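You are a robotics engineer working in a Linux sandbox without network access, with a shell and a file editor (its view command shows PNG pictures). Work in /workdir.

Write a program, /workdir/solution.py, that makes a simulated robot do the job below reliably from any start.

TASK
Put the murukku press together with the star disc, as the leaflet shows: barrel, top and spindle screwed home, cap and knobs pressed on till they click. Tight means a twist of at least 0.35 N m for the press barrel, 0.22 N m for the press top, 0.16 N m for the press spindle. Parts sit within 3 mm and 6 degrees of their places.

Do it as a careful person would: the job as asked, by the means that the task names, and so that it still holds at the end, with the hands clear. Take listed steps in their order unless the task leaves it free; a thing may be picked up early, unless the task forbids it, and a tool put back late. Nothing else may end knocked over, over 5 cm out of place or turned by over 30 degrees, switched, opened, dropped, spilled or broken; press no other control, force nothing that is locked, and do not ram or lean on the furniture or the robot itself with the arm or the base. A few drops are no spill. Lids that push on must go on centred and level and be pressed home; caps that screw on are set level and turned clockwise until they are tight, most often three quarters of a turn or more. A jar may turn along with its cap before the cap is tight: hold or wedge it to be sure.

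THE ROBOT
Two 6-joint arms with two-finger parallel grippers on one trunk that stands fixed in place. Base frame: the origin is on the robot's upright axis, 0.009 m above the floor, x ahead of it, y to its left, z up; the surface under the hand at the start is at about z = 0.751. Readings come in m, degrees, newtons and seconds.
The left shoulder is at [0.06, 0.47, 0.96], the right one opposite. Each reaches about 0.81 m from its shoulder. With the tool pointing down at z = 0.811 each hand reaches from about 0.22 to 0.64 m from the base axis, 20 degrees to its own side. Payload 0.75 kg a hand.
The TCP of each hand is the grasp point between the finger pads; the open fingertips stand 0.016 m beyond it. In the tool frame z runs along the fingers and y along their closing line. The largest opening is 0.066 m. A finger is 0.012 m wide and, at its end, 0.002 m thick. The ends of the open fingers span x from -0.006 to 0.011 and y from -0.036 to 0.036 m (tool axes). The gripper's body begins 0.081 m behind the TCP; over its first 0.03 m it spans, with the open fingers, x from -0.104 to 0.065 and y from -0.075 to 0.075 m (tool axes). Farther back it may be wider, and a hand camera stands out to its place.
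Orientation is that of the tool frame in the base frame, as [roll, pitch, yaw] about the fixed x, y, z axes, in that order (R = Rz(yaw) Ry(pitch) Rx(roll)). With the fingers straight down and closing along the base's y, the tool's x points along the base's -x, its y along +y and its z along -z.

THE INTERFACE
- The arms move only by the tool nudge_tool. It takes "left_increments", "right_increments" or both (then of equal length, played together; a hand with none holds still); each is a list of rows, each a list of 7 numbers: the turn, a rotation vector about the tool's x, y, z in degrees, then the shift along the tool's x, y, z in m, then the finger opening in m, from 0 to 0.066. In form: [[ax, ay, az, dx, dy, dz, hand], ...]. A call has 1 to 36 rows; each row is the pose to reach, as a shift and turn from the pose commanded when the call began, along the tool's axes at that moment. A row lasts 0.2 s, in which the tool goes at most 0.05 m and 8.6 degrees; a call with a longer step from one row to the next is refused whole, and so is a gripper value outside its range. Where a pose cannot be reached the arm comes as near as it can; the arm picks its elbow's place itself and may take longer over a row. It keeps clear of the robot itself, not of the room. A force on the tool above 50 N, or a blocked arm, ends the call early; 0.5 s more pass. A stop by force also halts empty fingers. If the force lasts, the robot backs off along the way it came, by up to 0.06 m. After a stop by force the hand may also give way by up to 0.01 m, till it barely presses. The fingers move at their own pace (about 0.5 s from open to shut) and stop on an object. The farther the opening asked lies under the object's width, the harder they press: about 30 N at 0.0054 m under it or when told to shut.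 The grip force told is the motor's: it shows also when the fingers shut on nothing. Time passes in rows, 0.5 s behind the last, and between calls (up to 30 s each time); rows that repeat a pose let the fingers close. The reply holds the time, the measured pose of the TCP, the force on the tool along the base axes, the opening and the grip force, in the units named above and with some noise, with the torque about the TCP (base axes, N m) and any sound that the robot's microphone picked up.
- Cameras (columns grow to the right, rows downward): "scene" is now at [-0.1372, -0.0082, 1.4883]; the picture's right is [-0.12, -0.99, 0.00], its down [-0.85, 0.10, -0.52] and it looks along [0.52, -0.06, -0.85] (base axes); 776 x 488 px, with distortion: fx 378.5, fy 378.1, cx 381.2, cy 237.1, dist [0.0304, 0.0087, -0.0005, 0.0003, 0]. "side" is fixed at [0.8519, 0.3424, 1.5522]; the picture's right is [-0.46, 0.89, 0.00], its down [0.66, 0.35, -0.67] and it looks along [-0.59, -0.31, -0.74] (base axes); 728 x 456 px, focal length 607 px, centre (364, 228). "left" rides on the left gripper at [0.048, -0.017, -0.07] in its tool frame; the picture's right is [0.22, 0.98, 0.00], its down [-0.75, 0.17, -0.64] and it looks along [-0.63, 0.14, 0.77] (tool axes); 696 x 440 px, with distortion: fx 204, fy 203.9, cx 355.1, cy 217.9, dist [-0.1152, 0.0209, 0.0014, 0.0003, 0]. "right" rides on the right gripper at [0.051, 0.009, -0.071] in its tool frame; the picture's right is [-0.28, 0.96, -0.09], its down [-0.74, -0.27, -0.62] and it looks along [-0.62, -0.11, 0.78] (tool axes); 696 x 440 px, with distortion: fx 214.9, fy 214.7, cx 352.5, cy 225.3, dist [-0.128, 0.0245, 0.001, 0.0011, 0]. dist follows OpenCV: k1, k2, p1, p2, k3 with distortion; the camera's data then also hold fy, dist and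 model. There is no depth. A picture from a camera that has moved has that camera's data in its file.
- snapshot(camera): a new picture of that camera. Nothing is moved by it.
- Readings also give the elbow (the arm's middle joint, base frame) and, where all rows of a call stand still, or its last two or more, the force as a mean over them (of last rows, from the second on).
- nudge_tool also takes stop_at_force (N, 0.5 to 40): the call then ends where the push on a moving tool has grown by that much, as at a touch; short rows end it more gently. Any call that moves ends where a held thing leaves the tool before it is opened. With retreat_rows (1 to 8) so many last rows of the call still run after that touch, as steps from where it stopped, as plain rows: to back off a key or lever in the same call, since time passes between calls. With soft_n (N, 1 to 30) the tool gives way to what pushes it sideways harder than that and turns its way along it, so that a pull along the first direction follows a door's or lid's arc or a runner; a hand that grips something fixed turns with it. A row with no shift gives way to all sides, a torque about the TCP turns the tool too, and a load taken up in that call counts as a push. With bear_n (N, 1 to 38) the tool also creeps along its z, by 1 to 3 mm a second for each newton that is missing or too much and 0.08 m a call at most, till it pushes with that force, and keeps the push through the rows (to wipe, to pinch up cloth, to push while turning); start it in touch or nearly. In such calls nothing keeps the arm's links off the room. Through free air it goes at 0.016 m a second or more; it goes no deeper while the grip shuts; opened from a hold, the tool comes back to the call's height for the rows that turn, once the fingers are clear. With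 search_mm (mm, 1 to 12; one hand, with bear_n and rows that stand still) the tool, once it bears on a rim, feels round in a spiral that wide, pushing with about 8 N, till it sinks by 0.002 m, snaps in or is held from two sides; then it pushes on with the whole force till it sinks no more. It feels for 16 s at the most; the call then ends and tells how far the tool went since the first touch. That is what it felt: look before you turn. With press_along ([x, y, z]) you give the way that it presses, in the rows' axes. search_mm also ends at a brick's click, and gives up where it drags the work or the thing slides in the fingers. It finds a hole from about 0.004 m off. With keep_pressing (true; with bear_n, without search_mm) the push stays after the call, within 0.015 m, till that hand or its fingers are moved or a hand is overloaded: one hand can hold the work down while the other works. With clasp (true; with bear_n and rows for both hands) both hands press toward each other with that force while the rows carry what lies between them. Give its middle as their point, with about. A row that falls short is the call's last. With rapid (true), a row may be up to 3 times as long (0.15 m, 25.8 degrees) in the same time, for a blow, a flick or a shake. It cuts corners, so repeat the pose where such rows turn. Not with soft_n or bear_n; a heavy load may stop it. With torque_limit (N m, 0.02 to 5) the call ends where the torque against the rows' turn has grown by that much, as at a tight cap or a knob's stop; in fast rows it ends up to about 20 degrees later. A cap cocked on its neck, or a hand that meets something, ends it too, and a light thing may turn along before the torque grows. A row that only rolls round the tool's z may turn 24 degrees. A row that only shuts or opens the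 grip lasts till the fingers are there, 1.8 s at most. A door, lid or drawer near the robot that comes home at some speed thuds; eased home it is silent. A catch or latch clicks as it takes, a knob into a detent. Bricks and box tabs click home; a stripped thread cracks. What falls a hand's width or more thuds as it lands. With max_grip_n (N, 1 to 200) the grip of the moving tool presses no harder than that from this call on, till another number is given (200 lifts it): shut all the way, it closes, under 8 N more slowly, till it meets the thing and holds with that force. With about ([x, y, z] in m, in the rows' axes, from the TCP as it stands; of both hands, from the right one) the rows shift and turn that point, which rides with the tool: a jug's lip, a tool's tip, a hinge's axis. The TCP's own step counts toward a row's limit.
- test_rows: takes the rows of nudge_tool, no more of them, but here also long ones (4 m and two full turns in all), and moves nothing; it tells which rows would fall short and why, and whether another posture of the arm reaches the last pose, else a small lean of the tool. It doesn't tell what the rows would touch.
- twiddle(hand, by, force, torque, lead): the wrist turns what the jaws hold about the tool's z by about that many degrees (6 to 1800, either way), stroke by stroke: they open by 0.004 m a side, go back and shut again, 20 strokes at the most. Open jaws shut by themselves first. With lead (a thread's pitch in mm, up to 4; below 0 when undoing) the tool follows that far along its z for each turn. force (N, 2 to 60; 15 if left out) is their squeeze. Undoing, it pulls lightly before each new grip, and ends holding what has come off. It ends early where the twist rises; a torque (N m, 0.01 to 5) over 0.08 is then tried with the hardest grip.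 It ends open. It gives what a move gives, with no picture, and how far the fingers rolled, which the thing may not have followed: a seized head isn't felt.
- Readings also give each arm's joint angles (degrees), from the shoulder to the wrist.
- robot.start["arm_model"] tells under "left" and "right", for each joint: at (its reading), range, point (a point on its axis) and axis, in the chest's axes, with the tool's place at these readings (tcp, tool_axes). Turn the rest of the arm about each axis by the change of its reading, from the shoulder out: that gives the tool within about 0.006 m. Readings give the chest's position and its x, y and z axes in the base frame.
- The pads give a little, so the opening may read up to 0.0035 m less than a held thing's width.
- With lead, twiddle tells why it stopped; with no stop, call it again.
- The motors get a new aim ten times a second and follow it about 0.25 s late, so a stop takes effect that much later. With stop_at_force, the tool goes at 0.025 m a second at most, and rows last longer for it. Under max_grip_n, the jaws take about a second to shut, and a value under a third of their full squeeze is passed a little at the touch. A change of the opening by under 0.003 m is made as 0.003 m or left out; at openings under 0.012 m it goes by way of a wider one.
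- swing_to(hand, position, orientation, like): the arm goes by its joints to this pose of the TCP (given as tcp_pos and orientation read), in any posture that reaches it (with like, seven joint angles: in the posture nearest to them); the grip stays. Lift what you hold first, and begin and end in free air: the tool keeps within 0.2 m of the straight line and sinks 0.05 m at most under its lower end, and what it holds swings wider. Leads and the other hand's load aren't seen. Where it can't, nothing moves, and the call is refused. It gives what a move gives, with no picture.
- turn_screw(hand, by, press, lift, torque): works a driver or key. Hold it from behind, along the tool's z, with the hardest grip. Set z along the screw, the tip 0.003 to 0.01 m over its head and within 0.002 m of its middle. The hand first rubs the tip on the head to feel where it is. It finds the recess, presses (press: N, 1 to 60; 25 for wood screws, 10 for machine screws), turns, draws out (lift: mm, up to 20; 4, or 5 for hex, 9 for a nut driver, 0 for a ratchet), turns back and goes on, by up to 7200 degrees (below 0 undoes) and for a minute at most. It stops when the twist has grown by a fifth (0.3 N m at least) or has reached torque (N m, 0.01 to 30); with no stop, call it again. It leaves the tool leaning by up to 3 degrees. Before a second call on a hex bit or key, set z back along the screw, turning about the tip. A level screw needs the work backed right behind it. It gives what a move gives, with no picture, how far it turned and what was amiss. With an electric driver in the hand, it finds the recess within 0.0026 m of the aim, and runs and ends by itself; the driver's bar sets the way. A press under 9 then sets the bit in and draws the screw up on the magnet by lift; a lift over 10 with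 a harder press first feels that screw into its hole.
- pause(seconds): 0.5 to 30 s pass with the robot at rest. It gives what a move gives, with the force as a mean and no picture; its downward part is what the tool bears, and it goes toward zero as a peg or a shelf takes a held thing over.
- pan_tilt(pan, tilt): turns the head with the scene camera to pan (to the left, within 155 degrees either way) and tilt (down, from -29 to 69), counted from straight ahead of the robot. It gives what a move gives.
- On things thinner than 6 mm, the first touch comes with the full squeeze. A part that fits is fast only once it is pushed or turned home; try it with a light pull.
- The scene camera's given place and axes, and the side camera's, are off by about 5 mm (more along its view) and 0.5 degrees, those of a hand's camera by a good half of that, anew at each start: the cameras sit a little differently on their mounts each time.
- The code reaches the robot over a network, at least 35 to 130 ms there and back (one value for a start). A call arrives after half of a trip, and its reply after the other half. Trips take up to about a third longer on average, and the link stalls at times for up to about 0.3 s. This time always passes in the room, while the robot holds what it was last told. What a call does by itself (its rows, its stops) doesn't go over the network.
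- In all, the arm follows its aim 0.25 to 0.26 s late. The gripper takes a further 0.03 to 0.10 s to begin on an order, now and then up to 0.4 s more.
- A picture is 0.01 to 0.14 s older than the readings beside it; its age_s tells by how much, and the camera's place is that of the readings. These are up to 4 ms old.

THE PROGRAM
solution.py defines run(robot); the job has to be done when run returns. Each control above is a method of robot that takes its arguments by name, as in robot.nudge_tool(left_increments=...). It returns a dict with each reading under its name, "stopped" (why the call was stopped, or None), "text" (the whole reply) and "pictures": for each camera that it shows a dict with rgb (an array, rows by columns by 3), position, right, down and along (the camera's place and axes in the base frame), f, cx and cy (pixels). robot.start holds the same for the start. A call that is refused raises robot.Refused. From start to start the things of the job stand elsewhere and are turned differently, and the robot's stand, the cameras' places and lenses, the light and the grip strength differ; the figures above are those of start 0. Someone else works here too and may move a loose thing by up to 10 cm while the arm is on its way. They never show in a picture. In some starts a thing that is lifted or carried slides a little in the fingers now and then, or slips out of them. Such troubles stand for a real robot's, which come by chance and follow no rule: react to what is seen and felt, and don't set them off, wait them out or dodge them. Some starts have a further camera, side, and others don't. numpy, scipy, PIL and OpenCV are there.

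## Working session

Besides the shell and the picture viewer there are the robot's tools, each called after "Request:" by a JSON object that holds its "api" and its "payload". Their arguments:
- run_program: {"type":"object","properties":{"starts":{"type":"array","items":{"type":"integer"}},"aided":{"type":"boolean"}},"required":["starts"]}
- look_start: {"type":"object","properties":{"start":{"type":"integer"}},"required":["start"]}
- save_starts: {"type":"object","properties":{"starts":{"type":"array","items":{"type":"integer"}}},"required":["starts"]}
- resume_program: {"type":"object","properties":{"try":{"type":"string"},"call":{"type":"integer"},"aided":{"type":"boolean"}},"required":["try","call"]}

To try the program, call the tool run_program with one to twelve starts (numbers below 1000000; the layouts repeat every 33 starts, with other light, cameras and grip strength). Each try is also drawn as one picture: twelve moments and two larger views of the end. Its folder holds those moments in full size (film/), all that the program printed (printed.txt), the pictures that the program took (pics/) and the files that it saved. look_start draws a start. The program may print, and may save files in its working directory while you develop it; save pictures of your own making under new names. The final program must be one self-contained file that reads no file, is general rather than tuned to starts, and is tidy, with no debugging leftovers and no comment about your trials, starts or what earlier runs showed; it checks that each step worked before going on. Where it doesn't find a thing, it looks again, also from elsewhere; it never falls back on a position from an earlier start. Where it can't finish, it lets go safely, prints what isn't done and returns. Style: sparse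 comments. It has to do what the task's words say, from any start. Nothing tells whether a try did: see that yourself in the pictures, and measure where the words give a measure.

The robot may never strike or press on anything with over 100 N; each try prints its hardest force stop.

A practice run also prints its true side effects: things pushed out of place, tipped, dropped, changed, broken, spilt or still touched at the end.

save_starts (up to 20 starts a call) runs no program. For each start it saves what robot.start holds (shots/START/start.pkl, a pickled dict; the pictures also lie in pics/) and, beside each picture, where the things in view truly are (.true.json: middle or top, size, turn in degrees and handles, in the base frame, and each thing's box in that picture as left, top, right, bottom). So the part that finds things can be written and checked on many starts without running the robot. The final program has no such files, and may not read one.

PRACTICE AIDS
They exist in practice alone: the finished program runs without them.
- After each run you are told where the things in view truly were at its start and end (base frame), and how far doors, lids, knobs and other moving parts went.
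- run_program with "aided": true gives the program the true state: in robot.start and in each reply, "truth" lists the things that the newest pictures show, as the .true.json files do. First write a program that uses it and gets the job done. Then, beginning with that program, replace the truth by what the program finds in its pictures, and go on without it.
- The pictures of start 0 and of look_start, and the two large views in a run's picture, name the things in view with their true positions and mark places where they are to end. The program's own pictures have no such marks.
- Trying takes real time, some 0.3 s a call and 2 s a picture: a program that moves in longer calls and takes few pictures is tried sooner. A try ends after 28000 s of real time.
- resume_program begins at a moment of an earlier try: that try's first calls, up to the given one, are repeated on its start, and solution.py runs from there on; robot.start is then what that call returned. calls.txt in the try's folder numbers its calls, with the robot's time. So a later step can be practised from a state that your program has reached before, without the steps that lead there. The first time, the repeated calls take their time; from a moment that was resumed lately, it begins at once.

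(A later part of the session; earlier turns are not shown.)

```bash
cd /workdir; cat src/40_arm.py src/45_bench.py
```

```text
# ---------------------------------------------------------------- moving

class Arm(Chain):
    """Drives one arm in joint space, allowing for the joints' friction and softness."""
    SAG = np.array([0, 3.47, 1.78, 9.4, 5.0, 0]) * DEG
    FRICTION, RUB = np.array([0.145, 0.415, 0.39, 0.06, 0.157, 0.13]) * DEG, np.array([0, 0.52, 0, 0.35, 0.4, 0])
    STIFFNESS = np.array([43, 200, 227, 10.4, 37, 10.4])

    def __init__(self, bot, name):
        super().__init__(bot.robot.start, name)
        self.bot = bot
        self.q = self.joints(bot.reply)
        self.asked, self.load, self.hold, self.plans = WIDE, None, None, []
        self.halted()
        self.eye = View(bot.reply['pictures'][name], self, self.q, WIDE).relative(self.at)
        self.parked = self.solve(pose([0.3, 0.5 * self.side, 1.08], DOWN))

    @property
    def at(self):
        return self.tool(self.q)

    @property
    def opening(self):
        return self.bot.reply[self.name + '_opening']

    @property
    def holding(self):
        return self.asked == 0 and self.opening > 3 * MM

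    @property
    def force(self):
        return np.array(self.bot.reply.get(self.name + '_mean force', self.bot.reply[self.name + '_wrist_force']))

    def twist(self, centre):
        """The torque on the tool about the upright through a point."""
        return (self.bot.reply[self.name + '_wrist_torque'] + np.cross(pos(self.at) - centre, self.force))[2]

    @property
    def other(self):
        return self.bot.arms[self.side > 0]

    def balls(self, q, opening, load=None):
        """The centres and radii of balls that make up the hand, its load and the forearm, in each posture."""
        balls = hand_balls(opening)
        if load:
            balls = np.vstack([balls, np.pad(load.skin(), ((0, 0), (0, 1)))])
        elbow, wrist, _ = self.links(q)
        forearm = wrist[:, None] + np.linspace(0, 1, 7)[:, None] * (elbow - wrist)[:, None]
        return np.concatenate([apply(self.tool(q), balls[:, :3]), forearm], 1), np.r_[balls[:, 3], [0.05] * 7]

    def send(self, aims, **options):
        """Plays joint aims as rows, with more rows between those that lie too far apart. Tells if they were stopped."""
        rows, last = [], self.aim
        for aim in aims:
            step = step_between(self.nominal(last), self.nominal(aim))
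            count = int(max(norm(step[:3]) / 0.046, norm(step[3:]) / (8 * DEG))) + 1
            rows += list(np.linspace(last, aim, count + 1)[1:])
            last = aim
        for first in range(0, len(rows), 36):
            part = np.array(rows[first:first + 36])
            steps = inverse(self.nominal(self.aim)) @ self.nominal(part)
            table = np.c_[turn_of(rot(steps)) / DEG, pos(steps), np.full(len(part), self.asked)]
            self.aim = part[-1]
            reply = self.bot.call('nudge_tool', **{self.name + '_increments': table.tolist()}, **options)
            if reply['stopped']:
                return self.halted()
        return False

    def halted(self):
        self.aim, self.unsure = self.relaxed(), True
        return True

    def relaxed(self):
        """The aim that just holds the arm where it is."""
        self.bias, self.going = np.zeros((2, 6)), np.zeros(6)
        return self.aims_for(self.q[None])[0]

    def anchor(self):
        """A swing on the spot makes the aim known again after a stop."""
        if self.unsure:
            self.swing(self.q)

    def bending(self, q, wrench):
        """How far the aims have to lie beyond the joints for the tool to exert this force and torque."""
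        return self.jacobian(q).T @ wrench / self.STIFFNESS

    def aims_for(self, path):
        """The aims lead the joints by their sag under the weight of the arm and its load, and by their friction."""
        elbow, wrist, tool = self.links(path[:, None] + np.vstack([np.zeros(6), 1e-5 * np.eye(6)]))
        heights = np.array([0.29 * elbow + 0.467 * wrist + 0.243 * pos(tool), pos(tool)])[..., 2]
        own, carried = (heights[..., 1:] - heights[..., :1]) / 1e-5
        sags = self.SAG * own + WEIGHTS.get(self.load and self.load.kind, 0) / self.STIFFNESS * carried
        aims = []
        for q, last, sag in zip(path, [self.q, *path], sags):
            self.going = np.clip(self.going + (q - last) / (0.02 * DEG), -1, 1)
            aims.append(q + sag + self.bias[0] + self.going * (self.FRICTION + self.RUB * abs(sag) + self.bias[1]))
        return aims

    def follow(self, path, rest=2, push=0, **options):
        """Goes along a path, bearing down on the way if asked to. Tells if it was stopped."""
        aims = self.aims_for(np.array(path))
        pushing = [aim + self.bending(q, np.r_[-push * Z, 0, 0, 0]) for aim, q in zip(aims, path)]
        return self.send(pushing + rest * aims[-1:], **options)

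    def swing(self, goal):
        """Goes straight in joint space."""
        self.bias = np.zeros((2, 6))
        aim = self.aims_for(goal[None])[0]
        t = self.nominal(aim)
        try:
            reply = self.bot.call('swing_to', hand=self.name, position=pos(t).tolist(),
                                  orientation=Rotation.from_matrix(rot(t)).as_euler('xyz', degrees=True).tolist(),
                                  like=np.insert(aim * self.signs / DEG, 2, 0).tolist())
        except Trouble:
            return self.follow(np.linspace(self.q, goal, int(abs(goal - self.q).max() / (4 * DEG)) + 2)[1:])
        self.aim, self.unsure = aim, False
        return bool(reply['stopped']) and self.halted()

    def line_to(self, target, pace=0.01):
        start = self.at
        step = step_between(start, target)
        count = int(max(norm(step[:3]) / pace, norm(step[3:]) / (6 * DEG))) + 1
        return self.solve(np.array([nudged(start, step * k / count) for k in range(1, count + 1)]), self.q[4])

    def track(self, path, rest):
        """Follows a path and learns from the miss at its end."""
        if self.follow(path, rest):
            raise Trouble(self.bot.reply['stopped'])
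        self.bias = np.clip(self.bias + (path[-1] - self.q) * [np.full(6, 0.3), 0.2 * self.going], -0.6 * DEG, 0.6 * DEG)

    def move(self, target, pace=0.01):
        self.track(self.line_to(target, pace), 2)

    def creep(self, target, point, across=0.3 * MM, up=0.8 * MM):
        """Takes a point of the tool (given at the target) nearer, by the joints that can do it most finely.
        Tells if it is there already."""
        weigh = np.block([[np.eye(3), -skew(point - pos(target))], [np.zeros((3, 3)), np.eye(3)]])
        weigh /= np.array([across, across, up, 0.7 * DEG, 0.7 * DEG, 1.5 * DEG])[:, None]
        miss = weigh @ step_between(self.at, target)
        if max(norm(miss[:2]), abs(miss[2]), norm(miss[3:])) < 1.4:
            return True
        effect, choices = weigh @ self.jacobian(self.q), grid(*[[0, 1]] * 6)[1:]
        moves = np.linalg.pinv(effect * choices[:, None]) @ miss
        scatter = choices * (0.025 * DEG + 0.1 * abs(np.sign(moves) - self.going) * self.FRICTION)
        left = norm(moves @ effect.T - miss) ** 2 + norm(scatter * norm(effect.T)) ** 2
        self.track([self.q + moves[np.argmin(left)]], 1)
        return False

    def settle(self, target, point, tries, **limits):
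        return any(self.creep(target, point, **limits) for _ in range(tries))

    def grip(self, opening, force=200):
        self.asked = float(np.clip(opening, 0, WIDE))
        self.send([self.aim] * 2, max_grip_n=force)
        return self.opening

    def look(self):
        if not self.bot.still:
            self.bot.call('pause', seconds=0.5)
        picture = self.bot.call('snapshot', camera=self.name)['pictures'][self.name]
        view = View(picture, self, self.q, self.opening)
        view.mask_fingers((self.other.at, self.other.opening))
        return view


class Bot:
    def __init__(self, robot):
        self.robot, self.reply, self.still, self.heard = robot, robot.start, True, ''
        self.arms = [Arm(self, 'left'), Arm(self, 'right')]

    def call(self, control, **arguments):
        try:
            reply = getattr(self.robot, control)(**arguments)
        except self.robot.Refused as refusal:
            raise Trouble(str(refusal)) from refusal
        self.heard += str(reply.get('heard', ''))
        if 'left_joint angles' in reply:
            self.reply, self.still = reply, control != 'swing_to'
            for arm in self.arms:
                arm.q = arm.joints(reply)
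        return reply

    def look(self):
        return View(self.call('snapshot', camera='scene')['pictures']['scene'])


# ---------------------------------------------------------------- room to move

CLUTTER = 0.12
STEPS = ['disc', 'barrel', 'piston', 'top', 'spindle', 'handle', 'cap', 'knob', 'knob']


class Bench:
    """The table and what stands on it."""

    def __init__(self, bot):
        self.bot = bot
        self.level, self.scale, self.card, self.front = ROUGH_TABLE, 1.0, None, None
        self.press, self.placed, self.loose, self.boards = [], [], [], []
        self.unseen, self.lost, self.snags, self.doubts = CLUTTER, False, [], []

    @property
    def solids(self):
        return self.press + self.placed + self.loose

    @property
    def middle(self):
        """A frame amid the work, square to the leaflet."""
        return pose([*pos(self.card)[:2], self.level], about(2, heading_of(-axis_of(self.card)))) @ pose([-0.085, -0.12, 0])

    def part(self, kind):
        return next(thing for thing in self.press if thing.kind == kind)

    def ground(self, points, inset=0):
        """The height of the table or the board under each point."""
        raised = np.any([board.distance(points * [1, 1, 0] + board.middle * Z) < -inset for board in self.boards], 0)
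        return self.level + 8 * MM * self.scale * raised

    def distance(self, points, skip=()):
        """The press's loose parts may be brushed aside and the stand's legs have gaps, so these count as less solid."""
        on_card = (points - pos(self.card)) @ rot(self.card)
        card = np.max([abs(on_card[..., 0]) - CARD_WIDTH / 2, on_card[..., 2],
                       points[..., 2] - self.level - CARD_HEIGHT * np.cos(CARD_LEAN) - 0.012], 0)
        trunk = np.maximum(points[..., 0] - 0.19, points[..., 2] - 0.845)
        least = np.min([points[..., 2] - self.level - self.unseen, card - 2 * MM, trunk], 0)
        hull = [Slab(t.at, [130, 130, 225]) if self.unseen else Thing('legs', t.at, t.scale) for t in self.press[:1]]
        for thing in self.solids + self.boards + hull:
            if thing not in skip:
                near = ((points - thing.middle) ** 2).sum(-1) < (thing.extent + 0.05) ** 2
                gap = thing.distance(points[near])
                if thing in self.loose and thing.kind in STEPS:
                    gap = np.maximum(gap, 1.7 * MM + 0.15 * gap)
                elif thing in hull and not self.unseen:
                    gap = np.maximum(gap, 1.7 * MM)
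                least[near] = np.minimum(least[near], gap)
        return least

    def astray(self, points):
        """How far points lie outside the part of the table whose things are known."""
        known = [t.skin() for t in self.solids] + [apply(b.at, grid([-1, 1], [-1, 1], [0]) * b.half) for b in self.boards]
        hull = ConvexHull(np.vstack(known + [grid([-0.3, 0.25], [-0.6, 0.6], [0])])[:, :2]).equations
        return (points[..., :2] @ hull[:, :2].T + hull[:, 2]).max(-1)

    def gaps(self, arm, q, opening, load=None, skip=()):
        """The distances of the hand's, the forearm's and a load's points from everything else."""
        points, radii = arm.balls(q, opening, load)
        least = self.distance(points, skip)
        others, sizes = arm.other.balls(np.vstack([arm.other.q, *arm.other.plans]), WIDE)
        for size in (0, 0.017, 0.03, 0.05):
            tree = cKDTree(others[:, abs(sizes - size) < 0.004].reshape(-1, 3))
            least = np.minimum(least, tree.query(points, distance_upper_bound=0.13)[0] - size - 0.008)
        low = points[..., 2] - radii < self.level + CLUTTER + 0.01
        least -= radii
        if low.any() and not self.unseen:
            unknown = 0.04 - self.astray(points[low]) - np.broadcast_to(radii, low.shape)[low]
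            least[low] = np.minimum(least[low], np.maximum(unknown, 3 * MM))
        return least

    def cost(self, arm, tools, opening, rises, thing=None, skip=(), wrist=None):
        """How awkward it is to come straight down to each tool pose at a thing; infinite where that can't be done."""
        wrist, total = arm.solve(tools, wrist)[:, 4], np.zeros(len(tools))
        for rise in rises:
            slack = arm.slack(arm.solve(shifted(tools, rise * Z), wrist))
            total = np.maximum(total, np.where(slack < 0, np.inf, 1.5 * np.exp(-abs(slack) / (8 * DEG))))
        for rise in rises:
            left = np.isfinite(total)
            q = arm.solve(shifted(tools[left], rise * Z), wrist[left])
            gaps = self.gaps(arm, q, opening, skip=(thing, *skip))
            if thing:
                points, radii = arm.balls(q, opening)
                gaps = np.minimum(gaps, 2 * (thing.distance(points) - radii))
            crowding = 0.05 * np.exp(-abs(gaps) / (4 * MM)) + np.exp(-abs(gaps) / (0.6 * MM))
            total[left] += np.where(gaps.min(1) < 0.5 * MM, np.inf, crowding.sum(1))
        return total

    def route(self, arm, goal, load=None):
        """How much the best way to the goal lacks of a safe distance from everything, and its joint waypoints."""
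        ends = np.array([arm.q, goal])
        room, tips = self.gaps(arm, ends, arm.opening, load).min(1), pos(arm.tool(ends))

        def spare(a, b):
            path = a + (b - a) * np.sin(np.linspace(0, np.pi / 2, int(abs(b - a).max() / (2 * DEG)) + 12))[:, None] ** 2
            wanted = (room + 0.2 * norm(pos(arm.tool(path))[:, None] - tips)).min(1) - MM
            return min((self.gaps(arm, path, arm.opening, load).min(1) - np.minimum(wanted, 0.022)).min(), 0)

        def exits(q):
            t, found = arm.tool(q), [(0, 0, q)]
            inward = unit((arm.shoulder - pos(t)) * [1, 1, 0])
            steps = [rise * Z for rise in (0.06, 0.13, 0.22, 0.3)]
            steps += [far * way + rise * Z for way in (-axis_of(t), arm.side * Y, -X, inward)
                      for far, rise in ((0.07, 0.01), (0.14, 0.03), (0.1, 0.12))]
            for step in steps:
                vias = arm.solve(shifted(t, step + np.linspace(0, 0.2, 11)[:, None] * inward), q[4])
                for via in vias[vias[:, 2] > arm.crook + 16 * DEG][:1]:
                    via = via if arm.slack(via) > 0 and abs(via - q).max() < 1.5 else np.r_[via[:3], q[3:]]
                    found.append((norm(step), spare(q, via), via))
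            return found

        best, way = spare(*ends), []
        if best < 0:
            for first, last in sorted(product(*map(exits, ends)), key=lambda pair: pair[0][0] + pair[1][0]):
                if min(first[1], last[1]) > best + 0.5 * MM:
                    least = min(first[1], last[1], spare(first[2], last[2]))
                    if least > best:
                        best, way = least, [via for far, _, via in (first, last) if far]
        return -best, way + [goal]

    def go(self, arm, goal, load=None, leeway=0.018, stops=0):
        """Friction bends the start of a swing, so the way out of a tight place is played in rows. So is the rest of the
        way after a stop, for at long reach and high speed friction passes for a force."""
        lack, way = self.route(arm, goal, load)
        note('   route', -lack / MM) if lack > 2 * MM else 0
        if lack > leeway:
            raise Trouble('there is no free way for the arm')
        for via in way:
            path = np.linspace(arm.q, via, int(abs(via - arm.q).max() / (2.5 * DEG)) + 2)
            tight = len(path) if stops else np.cumprod(self.gaps(arm, path[:8], arm.opening, load).min(1) < 0.026).sum()
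            if tight and arm.follow(path[1:tight + 1], 0) or arm.swing(via):
                note('STOPPED', self.bot.robot.n, self.bot.reply['stopped'][:70])
                if stops > 1 or load and not arm.holding:
                    raise Trouble(self.bot.reply['stopped'])
                arm.anchor()
                return self.go(arm, goal, load, 0.03, stops + 1)

    def park(self, arm):
        arm.plans = []
        if abs(arm.q - arm.parked).max() > 5 * DEG:
            self.go(arm, arm.parked, leeway=0.03)
```

```bash
cd /workdir; cat src/60_grasp.py src/65_postures.py
```

```text
# ---------------------------------------------------------------- picking up and setting down

PAD = np.array([3, 0, 16]) * MM
LEANS = np.arange(-170, 181, 10) * DEG
# Where a part is gripped: height and width there, how far the fingertips reach past that point (mm), a penalty, and
# how far that point lies off the part's axis.
Hold = namedtuple('Hold', 'height width bite penalty x', defaults=[0, 0])
HOLDS = {'disc': [Hold(1.2, 47.5, 3.5), Hold(1.2, 47.5, -3, 6)],
         'barrel': [Hold(48, 50, 9), Hold(62, 50, 7, 1), Hold(28, 50, 7, 1)],
         'piston': [Hold(65, 20, 6), Hold(46, 14, 4, 3), Hold(4.5, 42.4, 3, 3)],
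         'top': [Hold(27, 26, 4), Hold(8, 57.6, 5, 2)],
         'spindle': [Hold(55, 22, 4), Hold(36, 10.8, 3, 2)],
         'handle': [Hold(7.5, 21.8, 3), Hold(8.5, 21.8, 2, 1), Hold(4, 21.8, 3, 2)],
         'cap': [Hold(7, 17.6, 3), Hold(7, 17.6, 1.5, 1), Hold(3.5, 17.6, 2, 2)],
         'knob': [Hold(20.5, 22.8, 5), Hold(20.5, 22.8, 2.5, 1)]}
# These only serve to take a part to a better place.
MAKESHIFT_HOLDS = {'spindle': [Hold(24, 10.8, 3, 2), Hold(13, 10.8, 3, 3), Hold(68, 10.5, 3, 3)],
                   'handle': [Hold(18, 6.8, 3, 3, PIN), Hold(18, 6.8, 3, 3, -PIN), Hold(4.3, 13.6, 2, 3, 22),
                              Hold(4.3, 13.6, 2, 3, -22)]}
BEST_LEAN = {'disc': 5 * DEG, 'piston': 10 * DEG, 'top': 25 * DEG, 'handle': 20 * DEG, 'cap': 25 * DEG}
Grasp = namedtuple('Grasp', 'cost thing arm hold tool opening', defaults=[np.inf] + 5 * [None])


def grasps(thing, hold, leans, spins):
    """Tool poses (leans, spins) at a part. The lean is between the fingers and the part's axis."""
    r = about(2, spins) @ about(1, -np.asarray(leans, float))[:, None] @ DOWN
    return thing.at @ pose((hold.x * X + hold.height * Z) * MM * thing.scale - r @ (PAD - hold.bite * MM * Z), r)


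def opening_for(thing, hold, spare):
    return min((hold.width * thing.scale + spare) * MM, WIDE)


def grasp_costs(bench, arm, tools, opening, rises, **options):
    roll = tools[..., 2, 1]
    sane = (axis_of(tools)[..., 2] < 0.2) & (abs(roll) < 0.55)
    costs = np.full(sane.shape, np.inf)
    costs[sane] = bench.cost(arm, tools[sane], opening, rises, **options) + 8 * roll[sane] ** 2
    return costs


def plan_grasp(bench, thing, onward, skip=(), more_holds=()):
    """The best grasp; onward(arm, hold) tells for each lean what it costs to go on with it."""
    best = Grasp()
    for hold in (*HOLDS[thing.kind], *more_holds):
        across_bar = thing.kind == 'handle' and abs(hold.x) < PIN
        tools = grasps(thing, hold, LEANS, np.arange(0, 360, 180 if across_bar else 15) * DEG)
        tried = sum(5 * np.exp(-(((tools - g.tool) * [1.6, 1.6, 1.6, 60]) ** 2).sum((2, 3))) for g in bench.snags)
        for arm in bench.bot.arms:
            for spare, penalty in ((14, 0), (9, 0.5), (5, 1.5)):
                rest = onward(arm, hold) + hold.penalty + penalty
                some = rest < best.cost
                if some.any():
                    opening = opening_for(thing, hold, spare)
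                    costs = grasp_costs(bench, arm, tools[some], opening, (0, 0.012, 0.028, 0.045), thing=thing, skip=skip)
                    costs += (rest[:, None] + tried)[some]
                    if costs.min() < best.cost:
                        best = Grasp(costs.min(), thing, arm, hold, tools[some].reshape(-1, 4, 4)[costs.argmin()], opening)
    return best


def likeliest(guesses, views, shift, tilt, others):
    """The guess that the views bear out best once it is fitted, and how well; the first, unturned, wins a near tie."""
    scores, fits = zip(*(scan([guess], views, shift, tilt * (k > 0), others) for k, guess in enumerate(guesses[:1] + guesses)))
    best = np.argmax(scores * np.interp(np.arange(len(fits)), [0, 1, 2], [1.09, 1.04, 1]))
    note('   likeliest', best, scores[0], scores[best], scores[-1], (fits[best][0].middle - guesses[0].middle) / MM)
    return fits[best][0], scores[best]


def crossing(thing, views, others):
    """A held thing too small to show its distance and tilt: where the second view sees it on the first's line of sight."""
    sight, steps = unit(thing.middle - pos(views[0].pose)), grid(*[np.arange(-5, 5.1, 0.25)] * 2)
    for view, way in zip(views, (np.cross(sight, Y), sight)):
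        shifts = steps @ [way, 0.6 * Y] * MM
        scores = thing.agreement([view], others, [pose(shifts)], 1.2) - 0.012 * norm(steps) ** 2
        fit = thing.moved(shifted(thing.at, shifts[scores.argmax()])).fitted(views[:1], 0.7 * MM, others=others, growth=0.04)
        thing = thing.moved(shifted(thing.at, fit.middle - thing.middle))
    return thing, thing.agreement(views, others)


def back_off(bench, grasp, snagged):
    """Leaves the part where it is. A grasp that has snagged is shunned from then on."""
    grasp.arm.grip(grasp.opening)
    grasp.arm.move(shifted(grasp.tool, 0.045 * Z))
    bench.snags += [grasp] * int(snagged)
    return False


def pick_up(bench, grasp):
    """Tells if the part was lifted; if it lay otherwise than was thought, another grasp is needed."""
    cost, thing, arm, hold, tool, opening = grasp
    bench.park(arm.other)
    arm.grip(opening + 0.01)
    above = arm.solve(shifted(tool, 0.045 * Z), arm.solve(tool)[4])
    if bench.route(arm, above)[0] > 0.008 + 0.002 * len(bench.snags):
        bench.snags.append(grasp)
        return False
    bench.go(arm, above)
    others, views, seen = [t for t in bench.solids if t is not thing], [], thing
    tilt = 0 if thing.kind != 'handle' and np.sin(thing.tilt) < 0.02 else np.array([1.5, 1.5, 5]) * DEG
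    for rise in (0.022, 0.005):
        views.append(arm.look())
        guesses = [seen] + [seen.flipped()] * (thing.kind in ('barrel', 'spindle', 'knob'))
        seen, score = likeliest(guesses, views, np.array([4, 4, 0.3]) * MM, tilt, others)
        target, gone = seen.at @ inverse(thing.at) @ tool, score < (0.16 if bench.snags else 0.27)
        bench.loose = [t for t in bench.loose if t in others] + [seen] * (not gone)
        if (gone or norm(seen.middle - thing.middle) > 4 * MM or axis_of(seen.at) @ axis_of(thing.at) < 0.98
                or bench.cost(arm, target[None], opening, (0, 0.012), seen)[0] > 1.5 * cost + 1.5):
            return back_off(bench, grasp, gone)
        arm.asked = opening
        arm.move(shifted(target, rise * Z))
    if hold.bite < 0:
        # A flat part is taken with the fingertips on the ground.
        target = shifted(target, (hold.bite - 2.5) * MM * Z)
    for _ in range(5):
        if arm.creep(target, pos(target), 0.7 * MM, 0.7 * MM) or arm.force[2] > 14:
            break
    note('   at', step_between(target, arm.at)[:3] / MM, arm.force[2])
    if norm(pos(arm.at) - pos(target)) > 4.5 * MM:
        return back_off(bench, grasp, True)
    held = seen.moved(inverse(arm.at) @ seen.at)
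    gripped = held.point(hold.height, hold.x)
    squared = turn(np.cross(axis_of(held.at), unit(axis_of(held.at) * [1, 0, 1])))
    held = held.moved(shifted(turned(held.at, squared, gripped), -gripped * Y))
    if hold.bite < 0:
        arm.send([arm.relaxed() + arm.bending(arm.q, np.r_[-5 * Z, 0, 0, 0])] * 2)
        arm.grip(0, 12)
    misfit = arm.grip(0) - opening_for(thing, hold, -1)
    note('   grip', misfit / MM)
    if abs(misfit) > 3 * MM:
        return back_off(bench, grasp, True)
    bench.loose.remove(seen)
    arm.load, arm.hold = held, hold
    arm.move(shifted(target, 0.045 * Z), 0.007)
    if not arm.holding:
        raise Trouble('it slipped out of the fingers')
    return True


def place_for(bench, arm, at, rises, arc=0):
    """The tool pose that puts the load at this pose, turned about its own axis as suits the arm best."""
    tools = at @ pose(r=about(2, np.arange(0, 360, 7.5) * DEG)) @ inverse(arm.load.at)
    costs = with_arc(grasp_costs(bench, arm, tools, opening_for(arm.load, arm.hold, 8), rises), arc // 7.5)
    if not np.isfinite(costs.min()):
        raise Trouble('it is held so that it cannot be put in place')
    return tools[costs.argmin()]


def with_arc(costs, steps):
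    """Costs over a full turn of spins, raised where the hand can't go on clockwise for so many steps."""
    return costs + sum(np.minimum(np.roll(costs, k + 1, -1), 4) for k in range(int(steps))) / max(steps, 1)


def free_spots(bench, thing, margin=8 * MM):
    """Level places where the thing has room, the best first."""
    spots = apply(bench.front, grid(np.arange(0.045, 0.27, 0.015), np.arange(-0.42, 0.42, 0.015), [0]))
    rim = spots[:, None] + (thing.extent + 4 * MM) * about(2, np.arange(12) * 30 * DEG)[..., 0]
    spots[:, 2] = bench.ground(spots)
    spots = spots[np.ptp(bench.ground(rim), axis=1) == 0]
    room = np.min([norm((spots - t.middle)[:, :2]) - norm((t.skin() - t.middle)[:, :2]).max()
                   for t in bench.solids if t is not thing]
                  + [(spots - pos(bench.card)) @ axis_of(bench.card), 0.02 - bench.astray(spots),
                     (spots - pos(bench.front)) @ rot(bench.front)[:, 0]], 0) - thing.extent
    merit = np.minimum(room, 0.035) - 0.06 * norm(spots - pos(bench.press[0].at))
    chosen = []
    for k in np.argsort(-merit):
        if room[k] > margin and all(norm(spots[k] - spot) > 0.07 for spot in chosen):
            chosen.append(spots[k])
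    return chosen


def ways_to_rest(thing, spot):
    tilts = [0] if thing.kind == 'handle' else [84] if thing.kind == 'spindle' else LOOKS[thing.kind][1][:2]
    return [t.moved(shifted(t.at, spot)) for t in resting(thing.kind, thing.scale, tilts, 45 * DEG)]


def set_down(bench, arm, rest):
    tool = place_for(bench, arm, shifted(rest.at, MM * Z), (0, 0.02, 0.04))
    bench.park(arm.other)
    bench.go(arm, arm.solve(shifted(tool, 0.04 * Z), arm.solve(tool)[4]), arm.load)
    arm.move(shifted(tool, 0.006 * Z))
    arm.move(shifted(tool, -0.002 * Z), 0.002)
    if arm.holding:
        bench.loose.append(arm.load.moved(shifted(tool, -MM * Z) @ arm.load.at))
    arm.grip(arm.opening + 0.009)
    arm.load = None
    arm.move(shifted(tool, 0.04 * Z), 0.006)


def put_aside(bench, arm):
    """Sets the load down wherever that can be done, if need be close to other things or from a little way up."""
    for lift, margin in product(np.array([0, 4, 9, 25]) * MM, (8 * MM, -arm.load.extent / 2)):
        for spot in free_spots(bench, arm.load, margin):
            for rest in ways_to_rest(arm.load, spot + lift * Z):
                if bench.distance(rest.skin() + 6 * MM * Z).min() > 4 * MM:
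                    try:
                        place_for(bench, arm, shifted(rest.at, MM * Z), (0, 0.02, 0.04))
                    except Trouble:
                        continue
                    return set_down(bench, arm, rest)
    raise Trouble('there is no room to set it down')


def plan_shift(bench, thing, onward):
    """A grasp and a place to rest the thing, from where it can be taken as it has to be."""
    best, spins = (np.inf, None, None), np.arange(0, 360, 15) * DEG
    for spot in free_spots(bench, thing)[:10]:
        for rest in ways_to_rest(thing, spot):
            @cache
            def lowering(arm, hold, rest=rest):
                return grasp_costs(bench, arm, grasps(rest, hold, LEANS, spins), opening_for(thing, hold, 9),
                                   (0, 0.02, 0.045), skip=[thing]).min(1)

            first = plan_grasp(bench, thing, lowering, more_holds=MAKESHIFT_HOLDS.get(thing.kind, ()))
            if first.cost < best[0]:
                total = first.cost + plan_grasp(bench, rest, onward, [thing]).cost
                if total < best[0]:
                    best = total, first, rest
        if best[0] < 12:
            break
    return best


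# ---------------------------------------------------------------- postures at the press

STRIDE = 7.5


def watch(bench, arm, point, dip=22 * DEG):
    """Takes the hand's camera to a clear view of the point, across the other camera's. Tells if there is one."""
    heading, slope, roll, aside, far = grid(np.arange(0, 360, 15) * DEG, dip + np.array([-12, 0, 12, 26]) * DEG,
                                            np.arange(-180, 180, 30) * DEG, np.array([15, 35, 55]) * DEG,
                                            [0.13, 0.155, 0.185, 0.23]).T
    sight = about(2, heading) @ about(1, slope)
    r = sight @ about(0, roll) @ about(1, 90 * DEG + aside)
    eyes = point - far[:, None] * sight[..., 0]
    tools = pose(eyes - r @ pos(arm.eye.pose), r)
    q = arm.solve(tools)
    other_sight = point - pos(arm.other.at @ arm.other.eye.pose)
    alike = np.cos(heading - heading_of(other_sight)) ** 2
    if arm.other.load and arm.other.load.kind == 'cap':
        # From the side, a finger would hide it.
        alike = (sight[..., 0] @ unit(other_sight)) ** 2 + 3 * (sight[..., 0] @ rot(arm.other.at)[:, 1]) ** 2
    marks = np.array([point] + [apply(t.at, t.height * Z) for t in bench.placed[-1:]])[:, None] + grid(*[[-0.022, 0, 0.022]] * 3)
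    shown = arm.eye.shows(apply(inverse(tools), marks.reshape(-1, 3))).mean(1)
    cost = 25 * far + 2 * abs(slope - dip) + 3 * alike - 5 * shown + 0.15 * norm(q - arm.q)
    usable = np.flatnonzero(arm.slack(q) > 2 * DEG)
    balls, radii = arm.other.balls(arm.other.q[None], WIDE)
    arm.grip(WIDE)
    for some in np.array_split(usable[np.argsort(cost[usable])], len(usable) // 150 + 1):
        for k in some[bench.gaps(arm, q[some], WIDE).min(1) > 0.014]:
            line = np.linspace(point, eyes[k], 20)[4:]
            in_sight = (norm(line[:, None] - balls[0]) > radii).all() and bench.distance(line, bench.press).min() > 0
            if in_sight and bench.route(arm, q[k])[0] < 2 * MM:
                bench.go(arm, q[k])
                note('   watch', arm.name, far[k], slope[k] / DEG, roll[k] / DEG, aside[k] / DEG, alike[k], shown[k])
                return True
    return False


def sight_press(bench, views, others):
    """Finds the press anew. Returns the views, each moved so that it agrees with the press's upper parts."""
    group = [thing for thing in bench.press if thing.kind not in ('disc', 'piston', 'cap', 'knob')][-3:]
    turning = 3 * DEG * Z * (group[-1].kind == 'handle')
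    fits = [fit_together(group, views, np.array([3, 3, 0]) * MM, turning, (2, 2, 1), others)]
    scores = [group_agreement(fits[0], views, others)]
    for spread, enough in ((3, 0.42), (7, 0.3), (14, 0.25)):
        if max(scores) < enough:
            fits.append(scan(group, views, spread * MM * (X + Y), turning * spread / 2, others)[1])
            scores.append(group_agreement(fits[-1], views, others) - 1.5 * norm(fits[-1][-1].middle - group[-1].middle))
    found, bench.lost = fits[np.argmax(scores)], max(scores) < 0.13
    if bench.lost:
        raise Trouble('the press is not where it was')
    bench.press = [t.moved(found[-1].at @ inverse(group[-1].at) @ t.at) for t in bench.press]
    shifts = [fit_together(found[-2:], [v], MM, 0, (1.5, 1, 1), others)[-1].middle - found[-1].middle for v in views]
    note('   press', scores[0], max(scores), len(scores), (found[-1].middle - group[-1].middle)[:2] / MM, norm(np.array(shifts)) / MM)
    return [view.relative(pose(shift)) for view, shift in zip(views, shifts)]


def plan_strokes(bench, part, ledge, opening):
    """The arm that can turn the part best with its fingertips just over a ledge, and the tool poses of its clockwise
    stroke, from the part's foot."""
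    best = (-np.inf,)
    for arm in bench.bot.arms:
        for lean in np.arange(0, 61, 6) * DEG:
            tools = grasps(part.moved(pose(pos(part.at))), Hold(ledge, 0, 3), [lean], -np.arange(0, 360, STRIDE) * DEG)[0]
            tools = shifted(tools, (part.point(ledge + 3.5)[2] - apply(tools[0], FINGER[0])[:, 2].min()) * Z)
            q, costs = arm.solve(tools, 1), bench.cost(arm, tools, opening, (0, 0.012), wrist=1)
            good = np.isfinite(costs) & (arm.slack(q) > 3 * DEG) & (abs(q - np.roll(q, 1, 0)).max(1) < 24 * DEG)
            runs, count = ndimage.label(np.tile(good, 2))
            if count:
                run = np.flatnonzero(runs == np.bincount(runs)[1:].argmax() + 1) % len(good)
                merit = 3 * min(len(run) * STRIDE, 60) + len(run) * STRIDE - 1.5 * lean / DEG
                if merit > best[0] and len(run) > 4:
                    best = merit, arm, shifted(tools[run], -pos(part.at)), lean
    if len(best) == 1:
        raise Trouble('no hand can turn it')
    note('  strokes', best[1].name, len(best[2]) * 7.5, best[3] / DEG)
    return best[1:3]


def plan_touch(bench, paths):
    """An arm and the tool poses, all turned alike, that lead its shut fingertips along one of these paths."""
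    lean, yaw = grid(np.arange(0, 51, 10), np.arange(-90, 91, 30)).T * DEG
    best = (np.inf,)
    for arm in bench.bot.arms:
        for path in paths:
            r = about(2, heading_of(path[0] - arm.shoulder)) @ about(1, -lean) @ about(2, yaw) @ DOWN
            tools = pose(path[:, None] - r @ PAD, r)
            costs = 4 * lean + abs(yaw) + np.max([bench.cost(arm, t, 0, (0.004, 0.025)) for t in tools[::9]], 0)
            if costs.min() < best[0]:
                best = costs.min(), arm, tools[:, costs.argmin()]
    if len(best) == 1:
        raise Trouble('no fingertip can reach it')
    return best[1:]


def plan_pinch(bench, point):
    """An arm and a level tool pose with one fingertip over this point and the other under it."""
    heading, roll = grid(np.arange(0, 360, 10), [-90, 90]).T * DEG
    r = about(2, heading) @ about(1, 90 * DEG) @ about(2, roll)
    tools = pose(point - r @ (PAD - 1.5 * MM * Z), r)
    costs = np.array([sum(bench.cost(arm, tools @ pose(-back * Z), WIDE, [0], wrist=arm.solve(tools)[:, 4])
                          for back in (0, 0.015, 0.035)) for arm in bench.bot.arms])
    if not np.isfinite(costs.min()):
        raise Trouble('no hand can squeeze it on')
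    side, k = np.unravel_index(costs.argmin(), costs.shape)
    return bench.bot.arms[side], tools[k]


def come_down(bench, arm, tool, opening, rise=0.02, wrist=None):
    bench.park(arm.other)
    arm.grip(opening)
    bench.go(arm, arm.solve(shifted(tool, rise * Z), arm.solve(tool, wrist)[4]))


def draw_back(arm, opening, far=0.024):
    """Lets go and lifts the hand, or backs it out if one finger lies under the other."""
    arm.grip(opening)
    arm.load = None
    path = arm.line_to(shifted(arm.at, far * (Z if abs(arm.at[2, 1]) < 0.9 else -axis_of(arm.at))), 0.006)
    arm.follow(path, 1)
    arm.swing(path[-1])


def free_hands(bench):
    """Lifts the hands off whatever they touch, sets a load down and parks them."""
    for arm in sorted(bench.bot.arms, key=lambda arm: arm.asked == 0):
        if arm.load and arm.holding:
            path = arm.line_to(shifted(arm.at, (0.015 + arm.load.height) * Z), 0.006)
            near = bench.gaps(arm, path, arm.opening, arm.load).min(1) < 0.018
            arm.follow(path[:np.cumprod(near & (path[:, 2] > arm.crook + 16 * DEG)).sum() + 1])
            arm.anchor()
            bench.park(arm.other)
            put_aside(bench, arm)
        else:
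            near = bench.gaps(arm, arm.q[None], arm.opening, arm.load).min() < 0.012
            draw_back(arm, arm.opening + 0.01 * arm.holding, 0.04 * near)
    for arm in sorted(bench.bot.arms, key=lambda arm: -bench.distance(pos(arm.at)[None])[0]):
        bench.park(arm)
```

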